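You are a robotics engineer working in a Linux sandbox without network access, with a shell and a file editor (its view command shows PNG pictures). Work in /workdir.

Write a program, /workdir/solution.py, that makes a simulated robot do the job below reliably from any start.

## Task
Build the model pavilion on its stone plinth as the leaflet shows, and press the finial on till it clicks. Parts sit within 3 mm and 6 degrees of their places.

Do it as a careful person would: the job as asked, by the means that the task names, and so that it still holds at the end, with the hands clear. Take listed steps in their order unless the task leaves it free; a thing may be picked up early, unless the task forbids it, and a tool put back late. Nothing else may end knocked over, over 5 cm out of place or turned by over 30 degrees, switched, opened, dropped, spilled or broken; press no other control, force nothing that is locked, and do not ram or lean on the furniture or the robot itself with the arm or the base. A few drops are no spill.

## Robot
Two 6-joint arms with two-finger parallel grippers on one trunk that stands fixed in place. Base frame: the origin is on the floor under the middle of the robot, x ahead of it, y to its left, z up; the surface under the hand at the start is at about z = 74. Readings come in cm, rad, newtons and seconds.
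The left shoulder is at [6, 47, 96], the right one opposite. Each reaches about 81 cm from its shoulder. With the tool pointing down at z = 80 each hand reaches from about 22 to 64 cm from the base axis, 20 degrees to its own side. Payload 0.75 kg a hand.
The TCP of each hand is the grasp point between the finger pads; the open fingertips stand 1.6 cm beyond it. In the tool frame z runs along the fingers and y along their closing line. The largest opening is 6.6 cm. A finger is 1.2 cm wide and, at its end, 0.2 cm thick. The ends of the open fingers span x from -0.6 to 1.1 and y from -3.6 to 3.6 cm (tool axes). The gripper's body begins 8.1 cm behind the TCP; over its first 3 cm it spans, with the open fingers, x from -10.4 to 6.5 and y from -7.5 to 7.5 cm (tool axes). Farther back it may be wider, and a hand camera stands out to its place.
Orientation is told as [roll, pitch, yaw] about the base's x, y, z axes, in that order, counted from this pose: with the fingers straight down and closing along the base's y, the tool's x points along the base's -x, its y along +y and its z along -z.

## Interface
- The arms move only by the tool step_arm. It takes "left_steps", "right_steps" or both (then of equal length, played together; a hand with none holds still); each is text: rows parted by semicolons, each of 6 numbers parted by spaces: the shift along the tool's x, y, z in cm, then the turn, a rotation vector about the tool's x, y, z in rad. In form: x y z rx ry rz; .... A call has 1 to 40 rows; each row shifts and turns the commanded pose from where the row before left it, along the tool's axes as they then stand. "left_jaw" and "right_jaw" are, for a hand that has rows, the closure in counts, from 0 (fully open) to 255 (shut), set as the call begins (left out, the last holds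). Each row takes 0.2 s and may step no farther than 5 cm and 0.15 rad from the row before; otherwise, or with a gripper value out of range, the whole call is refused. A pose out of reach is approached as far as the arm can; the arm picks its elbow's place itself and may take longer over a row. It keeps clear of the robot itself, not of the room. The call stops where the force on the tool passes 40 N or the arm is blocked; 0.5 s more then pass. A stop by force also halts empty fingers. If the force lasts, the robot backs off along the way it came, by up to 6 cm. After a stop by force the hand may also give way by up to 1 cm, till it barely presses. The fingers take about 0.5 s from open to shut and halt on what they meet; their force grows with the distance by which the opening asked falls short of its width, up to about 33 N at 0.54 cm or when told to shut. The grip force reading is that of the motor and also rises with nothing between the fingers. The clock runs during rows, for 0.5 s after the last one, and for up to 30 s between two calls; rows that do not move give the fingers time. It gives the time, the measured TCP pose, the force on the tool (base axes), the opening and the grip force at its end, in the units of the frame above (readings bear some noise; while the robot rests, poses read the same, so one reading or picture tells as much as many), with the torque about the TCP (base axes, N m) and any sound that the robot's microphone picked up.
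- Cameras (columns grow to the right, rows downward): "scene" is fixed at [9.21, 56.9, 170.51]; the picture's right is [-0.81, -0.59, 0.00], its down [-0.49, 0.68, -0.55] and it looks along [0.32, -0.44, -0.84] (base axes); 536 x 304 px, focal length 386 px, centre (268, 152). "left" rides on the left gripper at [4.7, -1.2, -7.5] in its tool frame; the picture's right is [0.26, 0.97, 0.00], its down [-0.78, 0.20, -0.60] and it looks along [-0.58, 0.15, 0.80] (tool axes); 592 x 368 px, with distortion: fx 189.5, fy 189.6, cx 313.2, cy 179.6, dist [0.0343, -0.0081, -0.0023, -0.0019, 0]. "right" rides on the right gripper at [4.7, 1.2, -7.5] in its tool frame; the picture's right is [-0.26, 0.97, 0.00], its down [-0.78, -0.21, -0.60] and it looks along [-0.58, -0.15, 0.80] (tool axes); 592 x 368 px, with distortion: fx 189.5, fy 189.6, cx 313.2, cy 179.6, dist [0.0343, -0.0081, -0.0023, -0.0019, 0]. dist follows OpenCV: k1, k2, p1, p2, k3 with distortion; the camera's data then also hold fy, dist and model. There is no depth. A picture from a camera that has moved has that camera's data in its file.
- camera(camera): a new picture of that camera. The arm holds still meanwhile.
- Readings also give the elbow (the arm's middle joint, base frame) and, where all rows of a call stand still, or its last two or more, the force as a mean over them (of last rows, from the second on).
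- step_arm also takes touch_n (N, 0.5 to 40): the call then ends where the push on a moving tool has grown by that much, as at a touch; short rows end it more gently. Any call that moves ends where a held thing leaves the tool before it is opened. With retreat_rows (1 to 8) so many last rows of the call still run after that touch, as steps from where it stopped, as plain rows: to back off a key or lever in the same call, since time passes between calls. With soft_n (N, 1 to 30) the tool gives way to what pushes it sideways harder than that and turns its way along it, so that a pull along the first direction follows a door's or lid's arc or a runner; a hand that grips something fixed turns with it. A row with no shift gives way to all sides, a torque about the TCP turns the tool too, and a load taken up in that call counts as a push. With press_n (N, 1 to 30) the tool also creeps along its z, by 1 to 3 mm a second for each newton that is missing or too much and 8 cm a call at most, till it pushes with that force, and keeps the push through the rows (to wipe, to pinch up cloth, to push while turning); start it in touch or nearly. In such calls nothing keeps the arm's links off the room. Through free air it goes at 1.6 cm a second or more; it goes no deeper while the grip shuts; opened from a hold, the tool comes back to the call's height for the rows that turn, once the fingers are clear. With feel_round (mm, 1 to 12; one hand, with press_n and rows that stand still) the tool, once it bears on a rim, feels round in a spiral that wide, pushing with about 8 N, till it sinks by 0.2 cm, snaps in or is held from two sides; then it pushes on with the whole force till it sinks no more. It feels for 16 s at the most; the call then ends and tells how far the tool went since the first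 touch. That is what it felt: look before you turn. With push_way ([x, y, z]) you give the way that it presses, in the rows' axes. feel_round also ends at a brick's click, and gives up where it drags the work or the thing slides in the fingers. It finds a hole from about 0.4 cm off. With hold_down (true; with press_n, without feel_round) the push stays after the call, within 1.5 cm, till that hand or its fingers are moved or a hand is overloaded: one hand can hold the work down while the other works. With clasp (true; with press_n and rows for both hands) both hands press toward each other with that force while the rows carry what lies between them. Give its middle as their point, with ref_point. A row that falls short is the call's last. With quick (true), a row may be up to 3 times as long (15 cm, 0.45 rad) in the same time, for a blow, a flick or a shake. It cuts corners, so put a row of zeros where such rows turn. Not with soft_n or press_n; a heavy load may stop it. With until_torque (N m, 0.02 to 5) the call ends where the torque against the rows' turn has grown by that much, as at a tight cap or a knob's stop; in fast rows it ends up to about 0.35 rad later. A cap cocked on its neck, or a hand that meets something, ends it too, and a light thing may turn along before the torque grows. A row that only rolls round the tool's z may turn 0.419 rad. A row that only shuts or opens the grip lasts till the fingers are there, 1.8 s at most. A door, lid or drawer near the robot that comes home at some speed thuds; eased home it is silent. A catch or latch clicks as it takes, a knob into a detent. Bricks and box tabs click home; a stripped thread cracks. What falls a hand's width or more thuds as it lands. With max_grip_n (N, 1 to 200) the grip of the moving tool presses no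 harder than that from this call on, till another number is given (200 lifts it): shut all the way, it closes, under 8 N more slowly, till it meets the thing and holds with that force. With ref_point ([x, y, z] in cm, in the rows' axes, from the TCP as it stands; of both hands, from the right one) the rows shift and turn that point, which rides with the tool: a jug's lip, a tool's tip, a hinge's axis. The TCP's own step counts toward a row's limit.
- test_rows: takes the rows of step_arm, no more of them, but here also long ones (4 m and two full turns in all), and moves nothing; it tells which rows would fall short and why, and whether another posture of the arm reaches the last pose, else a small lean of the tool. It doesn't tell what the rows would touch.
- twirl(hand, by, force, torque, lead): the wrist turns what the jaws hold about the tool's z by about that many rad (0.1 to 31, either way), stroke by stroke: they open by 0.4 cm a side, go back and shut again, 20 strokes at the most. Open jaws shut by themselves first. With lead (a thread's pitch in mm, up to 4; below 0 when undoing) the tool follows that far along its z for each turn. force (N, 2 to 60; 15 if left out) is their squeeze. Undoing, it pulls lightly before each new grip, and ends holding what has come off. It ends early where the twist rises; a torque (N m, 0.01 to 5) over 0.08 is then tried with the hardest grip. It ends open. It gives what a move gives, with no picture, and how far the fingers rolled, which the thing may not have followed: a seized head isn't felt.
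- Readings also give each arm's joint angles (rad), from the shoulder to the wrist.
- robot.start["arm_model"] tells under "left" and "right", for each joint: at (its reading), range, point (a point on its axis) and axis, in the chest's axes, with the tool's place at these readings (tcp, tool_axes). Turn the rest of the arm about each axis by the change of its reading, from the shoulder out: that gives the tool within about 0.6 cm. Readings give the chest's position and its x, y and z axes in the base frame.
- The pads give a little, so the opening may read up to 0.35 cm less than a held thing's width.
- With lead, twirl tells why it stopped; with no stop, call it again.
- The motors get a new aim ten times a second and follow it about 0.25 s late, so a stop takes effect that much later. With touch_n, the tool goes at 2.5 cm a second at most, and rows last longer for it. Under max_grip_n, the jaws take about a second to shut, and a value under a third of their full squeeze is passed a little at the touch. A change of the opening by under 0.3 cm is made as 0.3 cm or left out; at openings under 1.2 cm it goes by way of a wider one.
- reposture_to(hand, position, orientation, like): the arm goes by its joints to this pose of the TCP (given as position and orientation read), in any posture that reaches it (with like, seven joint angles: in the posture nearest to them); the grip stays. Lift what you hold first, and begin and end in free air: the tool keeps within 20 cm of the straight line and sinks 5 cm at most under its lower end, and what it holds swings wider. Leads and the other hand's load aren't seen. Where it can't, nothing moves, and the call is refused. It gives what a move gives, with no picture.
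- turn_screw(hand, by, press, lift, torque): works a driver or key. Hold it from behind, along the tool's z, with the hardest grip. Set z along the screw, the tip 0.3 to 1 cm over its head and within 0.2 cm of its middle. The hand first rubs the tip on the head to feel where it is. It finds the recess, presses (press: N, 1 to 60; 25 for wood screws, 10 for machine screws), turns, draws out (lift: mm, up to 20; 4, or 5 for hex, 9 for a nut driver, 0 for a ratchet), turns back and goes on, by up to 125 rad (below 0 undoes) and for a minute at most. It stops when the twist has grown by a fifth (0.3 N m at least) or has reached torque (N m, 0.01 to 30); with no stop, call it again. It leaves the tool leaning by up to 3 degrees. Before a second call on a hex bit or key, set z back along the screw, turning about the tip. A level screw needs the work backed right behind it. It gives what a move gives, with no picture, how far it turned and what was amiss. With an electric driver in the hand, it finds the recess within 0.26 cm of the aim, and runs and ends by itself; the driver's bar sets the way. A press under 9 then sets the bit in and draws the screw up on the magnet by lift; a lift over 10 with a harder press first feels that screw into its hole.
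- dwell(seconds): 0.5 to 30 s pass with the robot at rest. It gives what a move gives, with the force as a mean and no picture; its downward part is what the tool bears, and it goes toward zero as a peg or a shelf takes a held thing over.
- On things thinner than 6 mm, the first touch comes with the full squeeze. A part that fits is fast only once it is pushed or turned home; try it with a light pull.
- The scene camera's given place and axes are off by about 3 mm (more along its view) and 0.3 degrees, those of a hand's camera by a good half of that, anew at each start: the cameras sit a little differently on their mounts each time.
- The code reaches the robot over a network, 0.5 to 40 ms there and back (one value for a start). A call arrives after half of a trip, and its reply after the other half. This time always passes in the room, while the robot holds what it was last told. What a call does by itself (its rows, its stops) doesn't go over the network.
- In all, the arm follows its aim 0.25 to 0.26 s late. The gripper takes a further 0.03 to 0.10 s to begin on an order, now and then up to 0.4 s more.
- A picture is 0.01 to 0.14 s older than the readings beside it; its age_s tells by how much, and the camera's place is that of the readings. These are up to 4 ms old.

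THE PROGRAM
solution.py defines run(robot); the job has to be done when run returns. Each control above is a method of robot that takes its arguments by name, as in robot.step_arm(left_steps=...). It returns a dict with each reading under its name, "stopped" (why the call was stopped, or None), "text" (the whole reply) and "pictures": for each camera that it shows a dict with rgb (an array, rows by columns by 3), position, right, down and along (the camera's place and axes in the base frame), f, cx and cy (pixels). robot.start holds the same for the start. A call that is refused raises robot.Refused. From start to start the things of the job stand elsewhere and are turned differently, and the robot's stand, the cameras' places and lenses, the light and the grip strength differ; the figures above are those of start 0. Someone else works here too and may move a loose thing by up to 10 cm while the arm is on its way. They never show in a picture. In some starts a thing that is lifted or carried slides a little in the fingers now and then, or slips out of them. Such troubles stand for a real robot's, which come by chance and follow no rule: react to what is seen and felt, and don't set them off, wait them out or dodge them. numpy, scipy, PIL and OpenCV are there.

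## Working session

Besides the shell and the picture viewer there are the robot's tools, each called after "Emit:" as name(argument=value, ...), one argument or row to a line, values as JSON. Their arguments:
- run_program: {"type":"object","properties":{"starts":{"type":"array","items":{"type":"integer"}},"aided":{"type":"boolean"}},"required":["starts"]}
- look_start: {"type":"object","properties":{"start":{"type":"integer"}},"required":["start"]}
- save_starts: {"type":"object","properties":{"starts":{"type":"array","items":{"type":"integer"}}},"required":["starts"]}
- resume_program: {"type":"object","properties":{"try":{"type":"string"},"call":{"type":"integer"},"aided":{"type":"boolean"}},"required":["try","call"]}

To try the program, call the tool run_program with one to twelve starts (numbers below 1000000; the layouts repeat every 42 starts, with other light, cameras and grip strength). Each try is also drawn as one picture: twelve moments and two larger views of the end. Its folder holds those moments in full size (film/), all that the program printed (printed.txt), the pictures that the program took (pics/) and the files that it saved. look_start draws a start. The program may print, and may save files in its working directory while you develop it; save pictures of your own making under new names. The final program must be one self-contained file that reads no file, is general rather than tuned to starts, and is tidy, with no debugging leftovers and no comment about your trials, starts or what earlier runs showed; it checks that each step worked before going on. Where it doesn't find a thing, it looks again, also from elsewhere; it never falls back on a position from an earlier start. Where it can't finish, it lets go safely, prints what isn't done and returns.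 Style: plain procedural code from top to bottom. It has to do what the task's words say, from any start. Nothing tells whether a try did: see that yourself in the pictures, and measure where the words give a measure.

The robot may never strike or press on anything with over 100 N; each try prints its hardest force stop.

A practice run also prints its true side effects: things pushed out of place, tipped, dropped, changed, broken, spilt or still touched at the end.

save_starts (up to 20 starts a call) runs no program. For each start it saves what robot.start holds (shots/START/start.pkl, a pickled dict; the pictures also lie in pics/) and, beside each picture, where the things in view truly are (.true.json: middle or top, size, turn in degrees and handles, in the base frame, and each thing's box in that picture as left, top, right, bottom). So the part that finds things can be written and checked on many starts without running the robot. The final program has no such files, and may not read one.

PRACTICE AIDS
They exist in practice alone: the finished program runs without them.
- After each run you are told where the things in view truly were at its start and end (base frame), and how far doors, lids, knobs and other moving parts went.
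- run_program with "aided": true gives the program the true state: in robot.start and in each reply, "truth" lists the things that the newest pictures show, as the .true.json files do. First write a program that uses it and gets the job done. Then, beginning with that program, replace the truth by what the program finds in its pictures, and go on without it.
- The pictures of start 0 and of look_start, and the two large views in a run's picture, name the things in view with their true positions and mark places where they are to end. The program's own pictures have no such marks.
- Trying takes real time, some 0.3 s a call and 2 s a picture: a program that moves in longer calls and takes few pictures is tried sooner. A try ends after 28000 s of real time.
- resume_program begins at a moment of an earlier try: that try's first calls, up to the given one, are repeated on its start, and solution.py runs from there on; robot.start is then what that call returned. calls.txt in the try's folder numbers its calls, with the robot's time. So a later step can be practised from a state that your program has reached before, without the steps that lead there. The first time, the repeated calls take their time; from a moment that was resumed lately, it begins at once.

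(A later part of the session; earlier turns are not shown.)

```bash
cd /workdir; cat src/70_grasps* src/75_handling*
```

```text
# ---------------------------------------------------------------- choosing grasps

PAD = np.array([0.33, 0, 0.9])
BACKED_OFF = shift(-6 * Z)
PINCHES = {  # the width between the fingers, how many turns about z leave the part as it was, and where to pinch
    'table': (3.8, 24, shift([3.45 * Z])),
    'railing': (0.6, 2, np.r_[shift([[x, 0, 3.6] for x in (-3.3, 0, 3.3)]),
                              [shift([x, -0.55 * side, 2.1]) @ spin(X, side * QUARTER)
                               for x in (-2.5, 2.5) for side in (1, -1)]]),
    'column': (1.6, 24, shift(np.outer([2, 5.5, 7.5, 9.3], Z))),
    'beam': (1.6, 2, np.array([roll @ shift([x, 0, 1]) for roll in LOOK_ALIKES['beam'] for x in (-7, -3.7, 0, 3.7, 7)])),
    'large roof': (5.1, 4, shift([4.95 * Z])),
    'lantern': (4.2, 4, shift([3 * Z])),
    'small roof': (2.35, 4, spin(Z, np.radians(np.arange(0, 90, 15))) @ shift(4.15 * Z)),
    'finial': (1.33, 24, shift([2.55 * Z])),
}
HANDOVER_COST, STOP_COST = 1.5, 2.0
GRACE = 0.1


def symmetries(kind):
    count = PINCHES[kind][1]
    return spin(Z, np.arange(count) * 2 * np.pi / count)


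def width_in(kind, grasps):
    """How wide a part is between the fingers in these grasps."""
    return np.where(np.abs(grasps[..., 2, 1]) > 0.7, SHAPES[kind]['points'][:, 2].max(), PINCHES[kind][0])


def opening_for(kind, grasps):
    return np.minimum(width_in(kind, grasps) + 1.6, WIDE_OPEN)


@functools.cache
def grasps_of(kind):
    """Tool poses, in a part's frame, in which only the finger pads meet the part."""
    most = 150 if kind in ('table', 'lantern') else 105
    tilts = spin(Y, np.pi - np.radians(np.arange(-most, most + 1, 15 if kind in ('beam', 'column') else 7.5)))
    grasps = (PINCHES[kind][2][:, None] @ tilts @ shift(-PAD)).reshape(-1, 4, 4)
    return grasps[hand_room(grasps, width_in(kind, grasps) + 0.3, [make_thing(kind, UPRIGHT)]) > 0.1]


def hold_costs(arm, kind, poses, grasps, things, grace=0.0):
    """How awkward it is to take or leave a part in these poses with these grasps; infinite where an arm cannot.

    With grace, the margins that are kept in planning may be used up.
    """
    tools = poses @ grasps
    costs = strain(joints_for(arm, tools), grace)
    room = np.where(np.isfinite(costs), 1.0, -1.0)
    openings = np.broadcast_to(opening_for(kind, grasps), room.shape)
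    for stage in tools, tools @ BACKED_OFF, tools @ shift(-3 * Z), shift(3 * Z) @ tools:
        able = room > -3 * grace
        joints, empty = joints_for(arm, stage[able]), dict(arm, width=openings[able], held=None)
        room[able] = np.minimum(room[able], np.where(strain(joints, grace) < np.inf, arm_room(empty, joints, things, 1), -1))
    costs = costs + 0.4 * (1 - room) + 2 * np.maximum(-room, 0) + 0.3 * np.maximum(tools[..., 2, 0], 0)
    return np.where(room > -3 * grace, costs, np.inf)


def wobble(grasps):
    """How readily a part turns in these grasps when it is pushed from below."""
    pads = carry(grasps, PAD[None])[..., 0, :]
    return (length(pads[..., :2]) / 3.2) ** 2 + 0.05 * pads[..., 2]


def place_costs(arm, kind, goal, grasps, things, grace=0.0):
    """The cost of putting a part at its goal, for each of its symmetries and each grasp."""
    camera_gap = gaps((grasps @ CAMERA_MOUNT[arm['hand']])[:, :3, 3], [make_thing(kind, UPRIGHT)])
    return (3 * hold_costs(arm, kind, goal @ symmetries(kind)[:, None], grasps, things, grace)
            + wobble(grasps) + 0.2 * (6 - camera_gap))


def meeting_costs(kind, grasp):
    """For each symmetry and grasp of a part: how near a second hand comes to the one that holds it."""
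    own, radii = hand_balls(opening_for(kind, grasp))
    theirs = carry(symmetries(kind)[:, None] @ grasps_of(kind), hand_balls(opening_for(kind, grasps_of(kind)))[0])
    room = np.array([(cdist(each.reshape(-1, 3), carry(grasp, own)) - radii).min(1) for each in theirs])
    room = (room.reshape(theirs.shape[:-1]) - radii).min(-1)
    cost = HANDOVER_COST * (1 if kind in ('railing', 'column', 'beam') else 3)
    return np.where(room > 0.6, cost + 0.5 * ramp(-room, -2.5, -0.6), np.inf)


@functools.cache
def handover_costs(kind):
    return np.array([meeting_costs(kind, grasp).min(0) for grasp in grasps_of(kind)])


def stops_for(world, kind, turns, things):
    """Poses on free parts of the table in which a part, resting in these ways, can be put down."""
    spots = np.array([[x, y, TABLE_Z + 1] for x in range(22, 62, 2) for y in range(-50, 51, 2)], float)
    stops = []
    for rest in rests(kind, turns):
        reach = length(carry(rest, SHAPES[kind]['points'])[:, :2]).max()
        room = np.minimum(gaps(spots, without(things, ROOM), 25), gaps(spots + 8 * Z, [ROOM], 25) + reach / 2) - reach
        room = np.minimum(room, spots[:, 0] - world['front'] - reach / 2 - 3)
        cramped = 100 * (room < 1) + 3 * np.maximum(5 - room, 0)
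        chosen = [spots[(length(spots[:, :2] - wish) + cramped).argmin()] for wish in ([33, 0], [46, 28], [46, -28])]
        count = PINCHES[kind][1] if abs(rest[2, 2]) > 0.9 else 1
        yaws = spin(Z, np.arange(0, 2 * np.pi / count - 0.01, np.pi / 6))
        stops += [shift(spot * [1, 1, 0]) @ yaw @ rest for spot in chosen for yaw in yaws]
    return np.array(stops)


def slanting_pick(world, parts):
    """A grasp at an angle, in which the closing fingers turn a part that no hand reaches squarely."""
    best = {'cost': np.inf}
    for part, arm, slant in itertools.product(parts, world['arms'].values(), (-1, -0.75, -0.5, -0.25, 0.25, 0.5, 0.75, 1)):
        kind, things = part['kind'], without(world['things'], part)
        grasps = (symmetries(kind)[:, None] @ grasps_of(kind)).reshape(-1, 4, 4)
        grasps = grasps[np.abs((part['pose'] @ grasps)[:, 2, 1]) < 0.15]
        pads = carry(part['pose'] @ grasps, PAD[None])[:, 0]
        poses = shift(pads) @ spin(Z, slant) @ shift(-pads) @ part['pose']
        costs = (2 * hold_costs(arm, kind, poses, grasps, [ROOM] + things) + 2 * slant ** 2 + 0.2 * wobble(grasps)
                 + 10 * (gaps(carry(poses, part['shape']['probes']), things, 1) < 0.5).mean(1))
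        if costs.min(initial=np.inf) < best['cost']:
            k = costs.argmin()
            best = {'cost': costs[k], 'part': part, 'arm': arm, 'grasp': inverse(part['pose']) @ poses[k] @ grasps[k],
                    'squared': grasps[k]}
    return best


def plan_for(world, parts, goal, whim):
    """The cheapest way to get one of these parts to its goal; whim is a random cost that varies the choice.

    'onward' tells for each hand and grasp what the rest of the way costs, and 'stops' with 'stop costs'
    the same for poses on the table. Handovers and stops are only weighed where they may pay.
    """
    parts = [part for part in parts if part['kind'] == 'beam' and part['pose'][2, 2] * goal[2, 2] > 0.5] or parts
    kind, arms = parts[0]['kind'], world['arms']
    grasps = grasps_of(kind)
    variants = symmetries(kind)[:, None] @ grasps
    things = [ROOM] + without(world['things'], *parts[:len(parts) == 1])
    onward = {hand: place_costs(arms[hand], kind, goal, grasps, things).min(0) for hand in HANDS}
    picks = [(part, hand, world['random'].uniform(0, whim, variants.shape[:2])
              + hold_costs(arms[hand], kind, part['pose'], variants, [ROOM] + without(world['things'], part)))
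             for part in parts for hand in HANDS]
    plan = {'onward': onward, 'stops': np.zeros((0, 4, 4)), 'stop costs': np.zeros(0)}
    for bound in HANDOVER_COST + min(costs.min() for costs in onward.values()) + 0.3, 2 * STOP_COST, np.inf:
        part, hand, costs = min(((part, hand, costs + onward[hand]) for part, hand, costs in picks),
                                key=lambda pick: pick[2].min())
        plan.update(part=part, arm=arms[hand], grasp=variants.reshape(-1, 4, 4)[costs.argmin()], cost=costs.min())
        if plan['cost'] < bound:
            return plan
        if bound == 2 * STOP_COST:
            turns = [shift(-goal[:3, 3]) @ goal]
            turns += [turn for turn in RESTING[kind][1:] if abs(turn[2, 2] - part['pose'][2, 2]) < 0.4]
            plan['stops'] = stops_for(world, kind, turns, things)
            holds = {hand: np.array([hold_costs(arms[hand], kind, stop, variants, things).min(0) for stop in plan['stops']])
                     for hand in HANDS}
        for hand in HANDS * 2:
            if len(plan['stops']):
                plan['stop costs'] = (STOP_COST * (3 if kind in ('railing', 'column') else 1)
                                      + np.min([holds[each] + onward[each] for each in HANDS], (0, 2)))
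                onward[hand] = np.minimum(onward[hand], (holds[hand] + plan['stop costs'][:, None]).min(0))
            onward[hand] = np.minimum(onward[hand], (handover_costs(kind) + onward[OTHER[hand]]).min(1))
    return plan | slanting_pick(world, parts) if np.isfinite(plan['stop costs']).any() else plan


# ---------------------------------------------------------------- measuring from close by

IN_HAND = np.diag([0.4, 0.15, 0.4, 0.035, 0.1, 0.035])
LYING = np.diag([0.5, 0.5, 0.04, 0.015, 0.015, 0.075])
SEATED = np.diag([0.05, 0.05, 0.02, 0.006, 0.006, 0.01])
LET_GO = np.diag([0.27, 0.27, 0.2, 0.045, 0.045, 0.06])
SWAYING = np.diag([0.15, 0.15, 0.02, 0, 0, 0.015])
NEAR_SPANS = (14, 10, 7, 4, 3, 2, 2)


def on_site(world, site):
    """The plinth or the rack, and then the parts that sit on it."""
    return sorted((thing for thing in world['things'] if thing.get('site') == site), key=lambda thing: thing['place'][2, 3])


def site_groups(world, site):
    """Takes all parts of a site to be right in their places, and tells in what groups they may be off."""
    base, *parts = on_site(world, site)
    for part in parts:
        part['pose'] = base['pose'] @ part['place']
    aloft = [part for part in parts if part['place'][2, 3] > 10]
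    return [([base] + parts, 0.25 * ON_TABLE)] + [(aloft, SWAYING)] * bool(aloft) + [([part], SEATED) for part in parts]


def in_hand(arm):
    """A held part as a group: it may slide and turn between the pads."""
    tool, part = tool_pose(arm), arm['held']
    return [part], slack_at(np.kron(np.eye(2), tool[:3, :3]) @ IN_HAND, part['pose'][:3, 3] - carry(tool, PAD[None])[0])


def measure(world, arms, groups, view_slack):
    """Fits things to new views, and the arms' poses with them.

    The first group is sought both far from and near to where it is expected, and what still agrees badly
    from random starts. Tells how well that group agrees with all views, and the others with each view.
    """
    for arm in arms:
        arm['drift'] = np.eye(4)
        if arm['held']:
            arm['held']['pose'] = tool_pose(arm) @ arm['grip']
    views, scene = [look(world, arm) for arm in arms], world['things']
    part, *others = members_of(groups)
    movers, sought = views + [part] + others, np.r_[0, -len(views):0]
    first = [mover['pose'] for mover in movers]
    start, trials = np.zeros((len(groups) + len(views), 6)), []
    for count in range(14):
        steps, _ = fit(views, groups, scene, NEAR_SPANS[3 * (count % 2):], view_slack, start.ravel())
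        good, total = np.transpose([tally([view], others, scene) for view in views])
        shares = np.r_[agreement(views, part, scene), (good + 5) / (total + 5)]
        merit = shares.sum() - 0.08 * length(steps[sought]).sum() - 0.05 * (count > 1)
        note('   trial', count, shares, length(steps[sought]), merit) if count > 1 else 0
        trials.append((merit, shares, steps, [mover['pose'] for mover in movers]))
        _, shares, steps, poses = max(trials, key=lambda trial: trial[0])
        done = count == 13 or (count > 0 and shares.min() > 0.7 - 0.035 * count)
        for mover, pose in zip(movers, poses if done else first):
            mover['pose'] = pose
        if done:
            break
        start, doubted = steps.copy(), sought[shares < 0.65] if count else [0]
        start[doubted] = world['random'].normal(0, 0.5 * np.sqrt(count), (len(doubted), 6))
    for arm, view, pose in zip(arms, views, first):
        arm['drift'] = view['pose'] @ inverse(pose)
        if arm['held']:
            arm['grip'] = inverse(tool_pose(arm)) @ arm['held']['pose']
    return shares


def grip_unchanged(world, arm):
    """Measures how a part lies in the hand; tells whether that is much as it was thought to."""
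    before = arm['grip']
    if measure(world, [arm], [in_hand(arm)], 0 * VIEW_SLACK)[0] < 0.5:
        arm['grip'], arm['held']['pose'] = before, tool_pose(arm) @ before
    note('  grip', difference(arm['grip'], before) * [10, 10, 10, 1000, 1000, 1000])
    return length(difference(inverse(arm['grip']), inverse(before)) * [1, 1, 1, 4, 4, 4]) < 1


# ---------------------------------------------------------------- handling

def close_on(world, arm, part, grasp, opening):
    """Comes up to a part and grips it; backs off if the fingers are blocked or close on nothing."""
    there = (glide(world, arm, part['pose'] @ grasp @ shift(-2.5 * Z), 0.3, opening)
             and glide(world, arm, part['pose'] @ grasp, 0.17))
    if there:
        play(world, arm, [], 5, 0)
        if arm['width'] > 0.5 * width_in(part['kind'], grasp) - 0.1:
            arm.update(held=part, grip=inverse(tool_pose(arm)) @ part['pose'], tried=np.zeros(3))
            arm['grip'][1, 3] = inverse(grasp)[1, 3]
            return True
    let_go(world, arm, opening)
    return False


def let_go(world, arm, opening):
    arm['held'] = None
    tool = tool_pose(arm)
    play(world, arm, [], 3, opening)
    glide(world, arm, shift(0.2 * Z) @ tool @ shift(-2 * Z), 1)
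    glide(world, arm, shift(0.3 * Z) @ tool @ BACKED_OFF, 1)


def pick_up(world, plan):
    """Looks at a part from close by, grips it and lifts it."""
    arm, part, grasp = plan['arm'], plan['part'], plan['grasp']
    expected = part['pose']
    if not travel(world, arm, joints_for(arm, expected @ grasp @ BACKED_OFF), WIDE_OPEN):
        return False
    groups = [([part], SEATED)] + site_groups(world, 'rack') if 'site' in part else [([part], LYING)]
    if measure(world, [arm], groups, 2 * VIEW_SLACK)[0] < 0.35:
        lose(world, part)
        return False
    if length(difference(part['pose'] @ grasp, expected @ grasp) * [1, 1, 1, 8, 8, 8]) > 2:
        return False
    if not close_on(world, arm, part, grasp, opening_for(part['kind'], grasp) + 2.5 * ('squared' in plan)):
        return False
    if 'squared' in plan:
        arm['grip'] = inverse(plan['squared'])
    part.pop('site', None)
    tool = tool_pose(arm)
    return glide(world, arm, shift(0.6 * Z) @ tool, 1) and glide(world, arm, shift(3 * Z) @ tool, 1)


def hand_over(world, giver, costs):
    """Passes a part to the other hand in the air; costs are those of the grasps that hand may take."""
    taker, part = other_arm(world, giver), giver['held']
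    kind, things = part['kind'], [ROOM] + without(world['things'], part)
    order = costs.ravel().argsort()[:12]
    grasps = (symmetries(kind)[:, None] @ grasps_of(kind)).reshape(-1, 4, 4)[order]
    poses = shift(world['random'].uniform([world['front'] + 6, -15, 86], [48, 15, 102], (8000, 3)))
    poses[:, :3, :3] = Rotation.random(len(poses), world['random']).as_matrix()
    ease = hold_costs(giver, kind, poses, inverse(giver['grip']), things)
    ease += 0.03 * (poses[:, 2, 3] - 90) + 0.05 * np.maximum(world['front'] + 14 - poses[:, 0, 3], 0)
    poses, ease = poses[ease.argsort()[:400]], np.sort(ease)[:400]
    totals = (ease[:, None] + hold_costs(taker, kind, poses[:, None], grasps, things) + costs.ravel()[order]
              + ramp(-arm_room(giver, joints_for(giver, poses @ inverse(giver['grip'])), things), -5, -2)[:, None])
    where, which = np.unravel_index(totals.argmin(), totals.shape)
    if np.isinf(totals.min()) or not travel(world, giver, joints_for(giver, poses[where] @ inverse(giver['grip']))):
        return False
    if not (grip_unchanged(world, giver)
            and travel(world, taker, joints_for(taker, part['pose'] @ grasps[which] @ BACKED_OFF), WIDE_OPEN)):
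        return False
    if measure(world, [giver, taker], [in_hand(giver)], [0 * VIEW_SLACK, 3 * VIEW_SLACK])[0] < 0.35:
        return False
    if not close_on(world, taker, part, grasps[which], opening_for(kind, grasps[which])):
        return False
    let_go(world, giver, giver['width'] + 1.7)
    return True


def put_down(world, arm, pose):
    """Sets a held part on the table."""
    part = arm['held']
    if not (travel(world, arm, joints_for(arm, shift(3 * Z) @ pose @ inverse(arm['grip']))) and grip_unchanged(world, arm)):
        return False
    for height in 0.7, -0.1:
        glide(world, arm, shift(height * Z) @ pose @ inverse(arm['grip']), 0.3)
    let_go(world, arm, arm['width'] + 1.7)
    part['pose'] = pose
    return True


def set_aside(world, arm):
    """Lays a held part on a free part of the table, in whatever way it can rest there and from as low as may be."""
    kind, things = arm['held']['kind'], [ROOM] + without(world['things'], arm['held'])
    turns = spin(X, QUARTER * np.arange(4)) if kind == 'beam' else RESTING[kind]
    stops = (stops_for(world, kind, turns, things)[:, None] @ symmetries(kind)).reshape(-1, 4, 4)
    for rise in shift(np.outer([0, 0, 0.5, 1, 2, 3, 5, 8], Z)):
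        costs = hold_costs(arm, kind, rise @ stops, inverse(arm['grip']), things, GRACE)
        costs += world['random'].uniform(0, 0.5, len(stops))
        if np.isfinite(costs.min()) and put_down(world, arm, rise @ stops[costs.argmin()]):
            break
```

```bash
cd /workdir; cat src/80_steps* src/90_run*; cat dev/x1.py dev/build.sh dev/ed.py
```

```text
# ---------------------------------------------------------------- seating a part

def slots(kind, support, places, depth, reach, *leeways, inset=0.0):
    """The places on the plinth that one of the leaflet's steps fills.

    A part goes depth into its support, and its fit reaches out by reach. A leeway tells by how much it may
    miss along x, along y and in turn as it passes the rim. A part with two leeways goes in one end after
    the other, each aimed inset toward the middle.
    """
    return [{'kind': kind, 'support': support, 'place': place, 'depth': depth, 'reach': reach,
             'leeways': np.array(leeways), 'inset': inset} for place in places]


STEPS = [
    slots('table', 'plinth', shift([1.6 * Z]), 0.8, 0, (0.055, 0.055, 9)),
    slots('railing', 'plinth', spin(Z, QUARTER * np.array([0, 1, 3])) @ shift([0, BAY, 1.6]), 0.8, 4.2,
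          (0.12, 0.04, 0.03), (0.1, 0.15, 0.06), inset=0.1),
    slots('column', 'plinth', shift(at_height(CORNERS, 1.0)), 1.4, 0, (0.045, 0.045, 9)),
    slots('beam', 'column', shift([[0, y, 11.2] for y in (-BAY, BAY)]), 1.3, BAY, (0.1, 0.1, 0.018)),
    slots('beam', 'beam', shift([[x, 0, 12.6] for x in (-BAY, BAY)]) @ spin(Z, QUARTER) @ OVERTURNED, 0.7, BAY,
          (0.045, 0.12, 0.015), (0.045, 0.15, 0.04)),
    slots('large roof', 'beam', shift([11.9 * Z]), 0.7, 4.6, (0.07, 0.07, 0.015)),
    slots('lantern', 'large roof', shift([16.3 * Z]), 0.8, 2.1, (0.045, 0.045, 0.02)),
    slots('small roof', 'lantern', shift([19.4 * Z]), 0.7, 1.7, (0.05, 0.05, 0.025)),
    slots('finial', 'small roof', shift([23.9 * Z]), 0.9, 0, (0.06, 0.06, 9)),
]
DIP = 0.6
SUNK = 0.63


def supports_of(world, slot, place):
    return [thing for thing in on_site(world, 'plinth')
            if thing['kind'] == slot['support'] and length(thing['place'][:2, 3] - place[:2, 3]) < 9]


def goal_of(world, slot, point=np.zeros(3)):
    """The pose that a point of a part has in its slot, going by where the tops of its supports have been seen."""
    base, place = world['plinth']['pose'], slot['place'] @ shift(point)
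    meant, seen = [], []
    for thing in supports_of(world, slot, place):
        points = thing['shape']['points']
        top = points[points[:, 2] > points[:, 2].max() - 0.01]
        meant += list(carry(base @ thing['place'], top))
        seen += list(carry(thing['pose'], top))
    meant_middle, seen_middle = np.mean(meant, 0), np.mean(seen, 0)
    turn = np.angle(np.vdot((meant - meant_middle) @ [1, 1j, 0], (seen - seen_middle) @ [1, 1j, 0]))
    return shift(seen_middle) @ spin(Z, turn) @ shift(-meant_middle) @ base @ place


def height_over(world, slot, part):
    """How far the highest side of a part's fit stands over its slot; infinite where it is not over it."""
    goal = goal_of(world, slot)
    miss = min((difference(pose, goal) for pose in part['pose'] @ symmetries(part['kind'])), key=length)
    tilt = abs(goal[:3, 1] @ miss[3:]) if part['kind'] in ('railing', 'beam') else length(miss[3:5])
    note('  height', abs(miss[2]) + tilt * slot['reach'], miss * [10, 10, 10, 1000, 1000, 1000]) if length(miss) < 3 else 0
    return abs(miss[2]) + tilt * slot['reach'] if length(miss[:2]) < 0.6 and length(miss[3:]) < 0.2 else np.inf


def entries(world, arm, slot):
    """The points of a held part that have yet to pass the rim, in turn, each with its goal and leeway."""
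    part, depth, reach = arm['held'], slot['depth'], slot['reach']
    if len(slot['leeways']) == 1:
        sunk = height_over(world, slot, part) < SUNK * depth
        return [] if sunk else [(np.zeros(3), goal_of(world, slot), slot['leeways'][0])]
    upright = np.sign(slot['place'][2, 2])
    ends = {side: np.array([side * reach, 0, 2 * depth * (upright < 0)]) for side in (1, -1)}
    goals = {side: goal_of(world, slot, end - side * slot['inset'] * X) for side, end in ends.items()}
    misses = {side: (part['pose'] @ shift(end) - goals[side])[:3, 3] for side, end in ends.items()}
    sunk = [side for side, miss in misses.items() if -1 < miss[2] < SUNK * depth and length(miss[:2]) < 0.6]
    pad, camera = carry(inverse(arm['grip']), np.array([PAD, CAMERA_MOUNT[arm['hand']][:3, 3]]))[:, 0]
    lowest = min(ends, key=lambda side: misses[side][2])
    first = lowest if misses[lowest][2] < depth - 0.15 else np.sign(-pad if abs(pad) > 1.7 else camera + 1.5)
    skew = np.cross(goals[1][:3, 0], unit((goals[1] - goals[-1])[:3, 3]))[2]
    slant = spin(Z, upright * skew) @ spin(Y, upright * first * DIP / (2 * reach))
    return [(ends[side], goals[side] @ slant, leeway)
            for side, leeway in zip((first, -first), slot['leeways']) if side not in sunk]


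def hovering(world, arm, slot, gap):
    """The tool's pose in which the point of its part that goes in next is a gap over the rim."""
    point, goal, _ = entries(world, arm, slot)[0]
    return shift((slot['depth'] + gap) * Z) @ goal @ shift(-point) @ inverse(arm['grip'])


def watch(world, holder, slot):
    """Brings the free hand's camera to where it best shows a held part over its slot."""
    watcher, part = other_arm(world, holder), holder['held']
    groups = [in_hand(holder)] + site_groups(world, 'plinth')
    tool = goal_of(world, slot) @ inverse(holder['grip'])
    things = surroundings(world, watcher) + arm_things(holder, joints_for(holder, tool))
    things += hand_things(tool @ BACKED_OFF, WIDE_OPEN) + hand_things(shift(3 * Z) @ tool, holder['width'])
    own = view_from(world, holder, holder['joints'])
    postures = np.vstack([vantages(world, watcher, part['pose'][:3, 3], near, 1.4 * near, things)[:12]
                          for near in (11, 15, 21, 29)])[:32]
    rows = []
    for point, goal, leeway in entries(world, holder, slot):
        supports = [freedom(thing, groups, goal[:3, 3]) for thing in supports_of(world, slot, slot['place'] @ shift(point))]
        rows += list(weighing(goal, leeway, 0.5, 1).T @ (freedom(part, groups, goal[:3, 3]) - np.mean(supports, 0)))
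    rows = np.pad(rows, ((0, 0), (0, 12)))

    def doubt(joints):
        _, information = fit([dict(own), view_from(world, watcher, joints)], groups, world['things'], (0,), 4 * VIEW_SLACK)
        return np.trace(rows @ np.linalg.solve(information + np.eye(len(information)), rows.T))

    return any(travel(world, watcher, joints, WIDE_OPEN) for joints in sorted(postures, key=doubt)[:4])


def sight(world, group):
    """Measures a part and the pavilion with both hands' cameras; tells whether all were found."""
    shares = measure(world, list(world['arms'].values()), [group] + site_groups(world, 'plinth'), 4 * VIEW_SLACK)
    if shares[1:].max() < 0.35 and len(on_site(world, 'plinth')) == 1:
        lose(world, world['plinth'])
    return shares[0] > 0.3 and shares[1:].max() >= 0.35


def weighing(goal, leeway, height, tilt):
    """The matrix that weighs the six figures of a miss at goal: the less leeway, the more."""
    weights = [0.05 / leeway[0], 0.05 / leeway[1], height, tilt, tilt, 0.05 / leeway[2]]
    return np.kron(np.eye(2), spin(Z, yaw_of(goal))[:3, :3]) * weights


def lower(world, arm, point, goal, leeway, rim_height, floor):
    """Lowers a point of a held part in small steps to floor over its goal, and past the rim only while in line.

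    It ends early where the part is held up, and then eases off. What is learnt of the joints' friction
    while the part may touch is dropped.
    """
    free = {name: arm[name] for name in ('sag', 'lag', 'doubt')}
    miss = difference(goal, arm['held']['pose'] @ shift(point))
    waited = stalled = 0
    for count in range(30):
        over, off = -miss[2] - rim_height, miss @ weighing(goal, leeway, 0, 0)
        if -miss[2] < floor or stalled >= (3 if over < 0.15 else 5):
            break
        if over > 0.15 and not stalled:
            free = {name: arm[name] for name in free}
        allowed = 0.05 + 0.003 * waited
        descend = over < -0.15 or length(off) < allowed + 0.1 * max(over - 0.15, 0) + 0.04 * (over < 0.05)
        step = miss * [0.8, 0.8, 0, 0.5, 0.5, 0.8]
        if over < -0.15:
            step = 0.5 * step - np.r_[np.clip(-miss[2] - floor + 0.05, 0.15, 0.3) * Z, 0, 0, 0]
            creep(world, arm, point, step, np.eye(6)[:, :3])
        elif over > 0.15 and (count == 0 or abs(off[5]) > allowed or (not descend and waited % 5 == 4)):
            descend = False
            poise(world, arm, point, step, weighing(goal, leeway, 0.1, 1))
        else:
            step[2] = -0.17 if descend else np.clip(0.25 - over, -0.17, 0.2)
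            creep(world, arm, point, step, weighing(goal, leeway, 1 if descend else 0.3 if over > 0.1 else 0.7, 0))
        note('  lower', miss @ weighing(goal, [0.005, 0.005, 5e-5], 10, 1000), descend, stalled)
        before, miss = miss, difference(goal, arm['held']['pose'] @ shift(point))
        waited += not descend
        stalled = 0 if miss[2] - before[2] > 0.04 else stalled + (1 if descend else 0.5 * (step[2] < -0.1))
    arm.update(free)
    play(world, arm, [forward(arm['joints'] + arm['sag'])])


def line_up(world, arm, slot):
    """Brings a held part over its slot: only a little up from a rim that it has just missed, else clear of it."""
    point, goal, _ = entries(world, arm, slot)[0]
    miss = difference(arm['held']['pose'] @ shift(point), goal)
    if miss[2] < slot['depth'] + 0.45:
        if miss[2] > 0 and length(miss[:2]) < 0.5 and length(miss[3:]) < 0.12:
            return glide(world, arm, hovering(world, arm, slot, 0.3), 0.18)
        glide(world, arm, shift((slot['depth'] + 0.8 - miss[2]) * Z) @ tool_pose(arm))
    return glide(world, arm, hovering(world, arm, slot, 0.7), 0.3)


def insert(world, arm, slot):
    """Works a held part into its slot, end by end and with a look after each move; tells whether it is in.

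    What stays on the rim is raised and tried again, aimed off by a growing scatter.
    """
    part, misses, lowered = arm['held'], 0, 0
    for _ in range(10 * len(slot['leeways']) ** 2):
        if 'clicked' in part or not sight(world, in_hand(arm)):
            break
        ways = entries(world, arm, slot)
        if not ways:
            return True
        point, goal, leeway = ways[0]
        miss = difference(goal, part['pose'] @ shift(point))
        note('  insert', len(ways), lowered, point[0], miss @ weighing(goal, [0.005, 0.005, 5e-5], 10, 1000))
        if 0 < lowered <= len(ways) or length(miss * [1, 1, 0, 8, 8, 5]) > 0.4:
            misses, lowered = misses + bool(lowered), 0
            line_up(world, arm, slot)
        else:
            aside = shift(world['random'].normal(0, min(0.012 * misses, 0.05), 3) * [1, 1, 0])
            lower(world, arm, point, aside @ goal, leeway, slot['depth'], slot['depth'] - 0.36 if ways[1:] else 0.06)
            lowered = len(ways)
    return 'clicked' in part


def press_home(world, arm):
    """Presses a held part straight down, ever harder, till it clicks or slides in the fingers."""
    part, trim = arm['held'], np.zeros(6)
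    start = part['pose']
    for force in range(4, 38, 3):
        step = difference(start, part['pose'])
        note('  press', force, step * [10, 10, 10, 1000, 1000, 1000])
        if 'clicked' in part or step[2] > 1.2 or length(step[:2]) > 0.8:
            break
        effects = joint_effects(arm, np.zeros(3))
        turns, torques = np.linalg.solve(effects.T, step * [1, 1, 0, 1, 1, 1]), -force * effects[:, 2]
        trim += 0.5 * turns
        if not play(world, arm, [forward(arm['joints'] + arm['sag'] + turns + trim + torques / STIFFNESS)], 1):
            break
    load = backward(arm['command']) - arm['joints'] - arm['sag']
    play(world, arm, forward(arm['joints'] + arm['sag'] + np.outer(np.linspace(0.8, 0, 5), load)))


def sits(world, part, slot):
    """Looks whether a part that has been let go sits in its slot."""
    part['pose'] = goal_of(world, slot)
    return sight(world, ([part], LET_GO)) and height_over(world, slot, part) < 0.3


def slide_home(world, arm, slot):
    """Lets a beam lie loose between the fingers, and pushes it along the lower ones till it drops into their notches."""
    part, goal = arm['held'], goal_of(world, slot)
    outward = unit((goal - world['plinth']['pose'])[:3, 3] * [1, 1, 0])
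    tool = shift(slot['depth'] * Z) @ goal @ inverse(arm['grip'])
    arm['held'] = None
    play(world, arm, [], 3, arm['width'] + 0.65)
    for beyond in 0.5, 0.85, 1.2:
        glide(world, arm, shift(beyond * outward) @ tool, 0.2)
        glide(world, arm, tool, 0.2)
        if sits(world, part, slot):
            break


def seat(world, arm, slot):
    """Puts a held part into its slot; once it is in, lets go and looks how it sits.

    An upper beam is first set astride the lower ones, a little short of their notches.
    """
    part, astride = arm['held'], slot['kind'] == slot['support']
    aim = dict(slot, place=shift(astride * np.r_[-0.06 * slot['place'][:2, 3], slot['depth']]) @ slot['place'])
    if not (travel(world, arm, joints_for(arm, hovering(world, arm, aim, 2.5)))
            and grip_unchanged(world, arm) and line_up(world, arm, aim) and watch(world, arm, aim)):
        return
    if not insert(world, arm, aim):
        glide(world, arm, shift((slot['depth'] + 0.8) * Z) @ tool_pose(arm))
        return
    if astride:
        slide_home(world, arm, slot)
    elif part['kind'] == 'finial':
        press_home(world, arm)
    let_go(world, arm, arm['width'] + 1.7)
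    if not (sits(world, part, slot) or 'clicked' in part):
        lose(world, part)


# ---------------------------------------------------------------- the job

ROUNDS = 24


def move_on(world, arm, slot, plan):
    """Takes a held part one stage nearer its slot: into it, to the other hand, or to a stop on the table.

    Each of these costs the more the more often it has been tried with this grip.
    """
    part, grasp = arm['held'], inverse(arm['grip'])
    kind, things = part['kind'], [ROOM] + without(world['things'], part)
    stops = (plan['stops'][:, None] @ symmetries(kind)).reshape(-1, 4, 4)
    options = (place_costs(arm, kind, goal_of(world, slot), grasp[None], things, GRACE)[:, 0],
               meeting_costs(kind, grasp) + plan['onward'][OTHER[arm['hand']]],
               hold_costs(arm, kind, stops, grasp, things, GRACE) + np.repeat(plan['stop costs'], PINCHES[kind][1]))
    placing, passing, stopping = (costs + tried * world['random'].uniform(0.5, 0.9, costs.shape)
                                  for costs, tried in zip(options, arm['tried']))
    least = [costs.min(initial=np.inf) for costs in (placing, passing, stopping)]
    choice = np.argmin(least)
    arm['tried'][choice] += 1
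    note('  move_on', np.array(least))
    if np.isinf(least[choice]) or arm['tried'].sum() > 5:
        set_aside(world, arm)
    elif choice == 0:
        seat(world, arm, dict(slot, place=slot['place'] @ symmetries(kind)[placing.argmin()]))
    elif choice == 1:
        hand_over(world, arm, passing)
    else:
        put_down(world, arm, stops[stopping.argmin()])


def fill(world, slot):
    """Gets a part into a slot, going on from whatever has become of it; tells whether one sits there."""
    kind, plan = slot['kind'], None
    for count in range(ROUNDS):
        for thing in world['lost']:
            if thing['kind'] in (kind, 'plinth') and not any(seek(world, thing) for _ in range(2)):
                return False
        holders = [arm for arm in world['arms'].values() if arm['held']]
        parts = [thing for thing in world['things'] if thing['kind'] == kind and thing.get('site') != 'plinth']
        for part in parts:
            if not holders and ('clicked' in part if kind == 'finial' else height_over(world, slot, part) < 0.3):
                part.update(site='plinth', place=slot['place'], pose=world['plinth']['pose'] @ slot['place'])
                return True
        with contextlib.suppress(Slipped):
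            if holders:
                move_on(world, holders[0], slot, plan)
            else:
                plan = plan_for(world, parts, goal_of(world, slot), 0.2 * count)
                if np.isinf(plan['cost']):
                    return False
                pick_up(world, plan)
    return False


def open_slots(world):
    """The slots still to be filled, in the leaflet's order and the far ones of each step first."""
    base = world['plinth']['pose']
    shoulder = min(SHOULDER.values(), key=lambda point: length(point - base[:3, 3]))
    return [slot for step in STEPS
            for slot in sorted(step, key=lambda slot: -length((base @ slot['place'])[:3, 3] - shoulder))
            if not any(np.allclose(thing['place'], slot['place']) for thing in on_site(world, 'plinth'))]


def make_world(robot):
    arms = {hand: {'hand': hand, 'errors': np.zeros(18), 'drift': np.eye(4), 'sag': np.zeros(6), 'held': None,
                   'lag': USUAL_LAG, 'doubt': (0.3 * USUAL_LAG[:, None, None]) ** 2 * np.eye(2),
                   'grip': None, 'fixed': False, 'lens': lens(robot.start['pictures'][hand])} for hand in HANDS}
    world = {'robot': robot, 'arms': arms, 'things': [], 'lost': [], 'random': np.random.default_rng(0)}
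    take_readings(world, robot.start)
    for arm in arms.values():
        arm['command'] = forward(arm['joints'])
    return world


def build(world):
    """Fills the slots in order, as far as it can; gives the kinds of the parts that are left."""
    for slot in open_slots(world):
        if not fill(world, slot):
            break
    return [slot['kind'] for slot in open_slots(world)]


def withdraw(world):
    """Empties the hands and takes them clear of the work."""
    for arm in world['arms'].values():
        if arm['held']:
            with contextlib.suppress(Slipped):
                set_aside(world, arm)
    for arm in world['arms'].values():
        with contextlib.suppress(Slipped):
            park(world, arm)


def run(robot):
    world = make_world(robot)
    if any(survey(world, offset) for offset in (0, 0.15, -0.12)):
        left = build(world)
        print('Not done. Still to be placed: ' + ', '.join(left) if left else 'The pavilion is built.')
    else:
        print('Not done: the plinth was not found, so nothing has been built.')
    withdraw(world)
for _n in 'press_home survey travel glide measure close_on let_go watch lower line_up insert seek find_in plan_for slanting_pick lose set_aside'.split(): _trace(_n)
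for _n in 'fill pick_up hand_over put_down seat'.split(): _trace(_n,True)
#!/bin/bash
# build.sh [extra files]: development build; build.sh final: clean build
cd /workdir
if [ "$1" = final ]; then cat src/[0-9]*.py | sed -e :a -e '/^\n*$/{$d;N;ba' -e '}' > solution.py; else cat src/[0-9]*.py dev/tail.py "$@" > solution.py; fi
python3 -c "exec(open('solution.py').read())" && wc -l solution.py
def rep(path,a,b,n=1):
    path='/workdir/src/'+[f for f in __import__('os').listdir('/workdir/src') if f.startswith(str(path))][0]
    s=open(path).read(); assert s.count(a)==n,(path,s.count(a),a[:60]); open(path,'w').write(s.replace(a,b))
def fn(path,name,b):
    """replace a whole top-level function"""
    import re
    path='/workdir/src/'+[f for f in __import__('os').listdir('/workdir/src') if f.startswith(str(path))][0]
    s=open(path).read(); m=re.search(r'^def %s\(.*?\n\n\n'%name,s,re.S|re.M); assert m,name
    open(path,'w').write(s[:m.start()]+(b.strip('\n')+'\n\n\n' if b.strip() else '')+s[m.end():])
```

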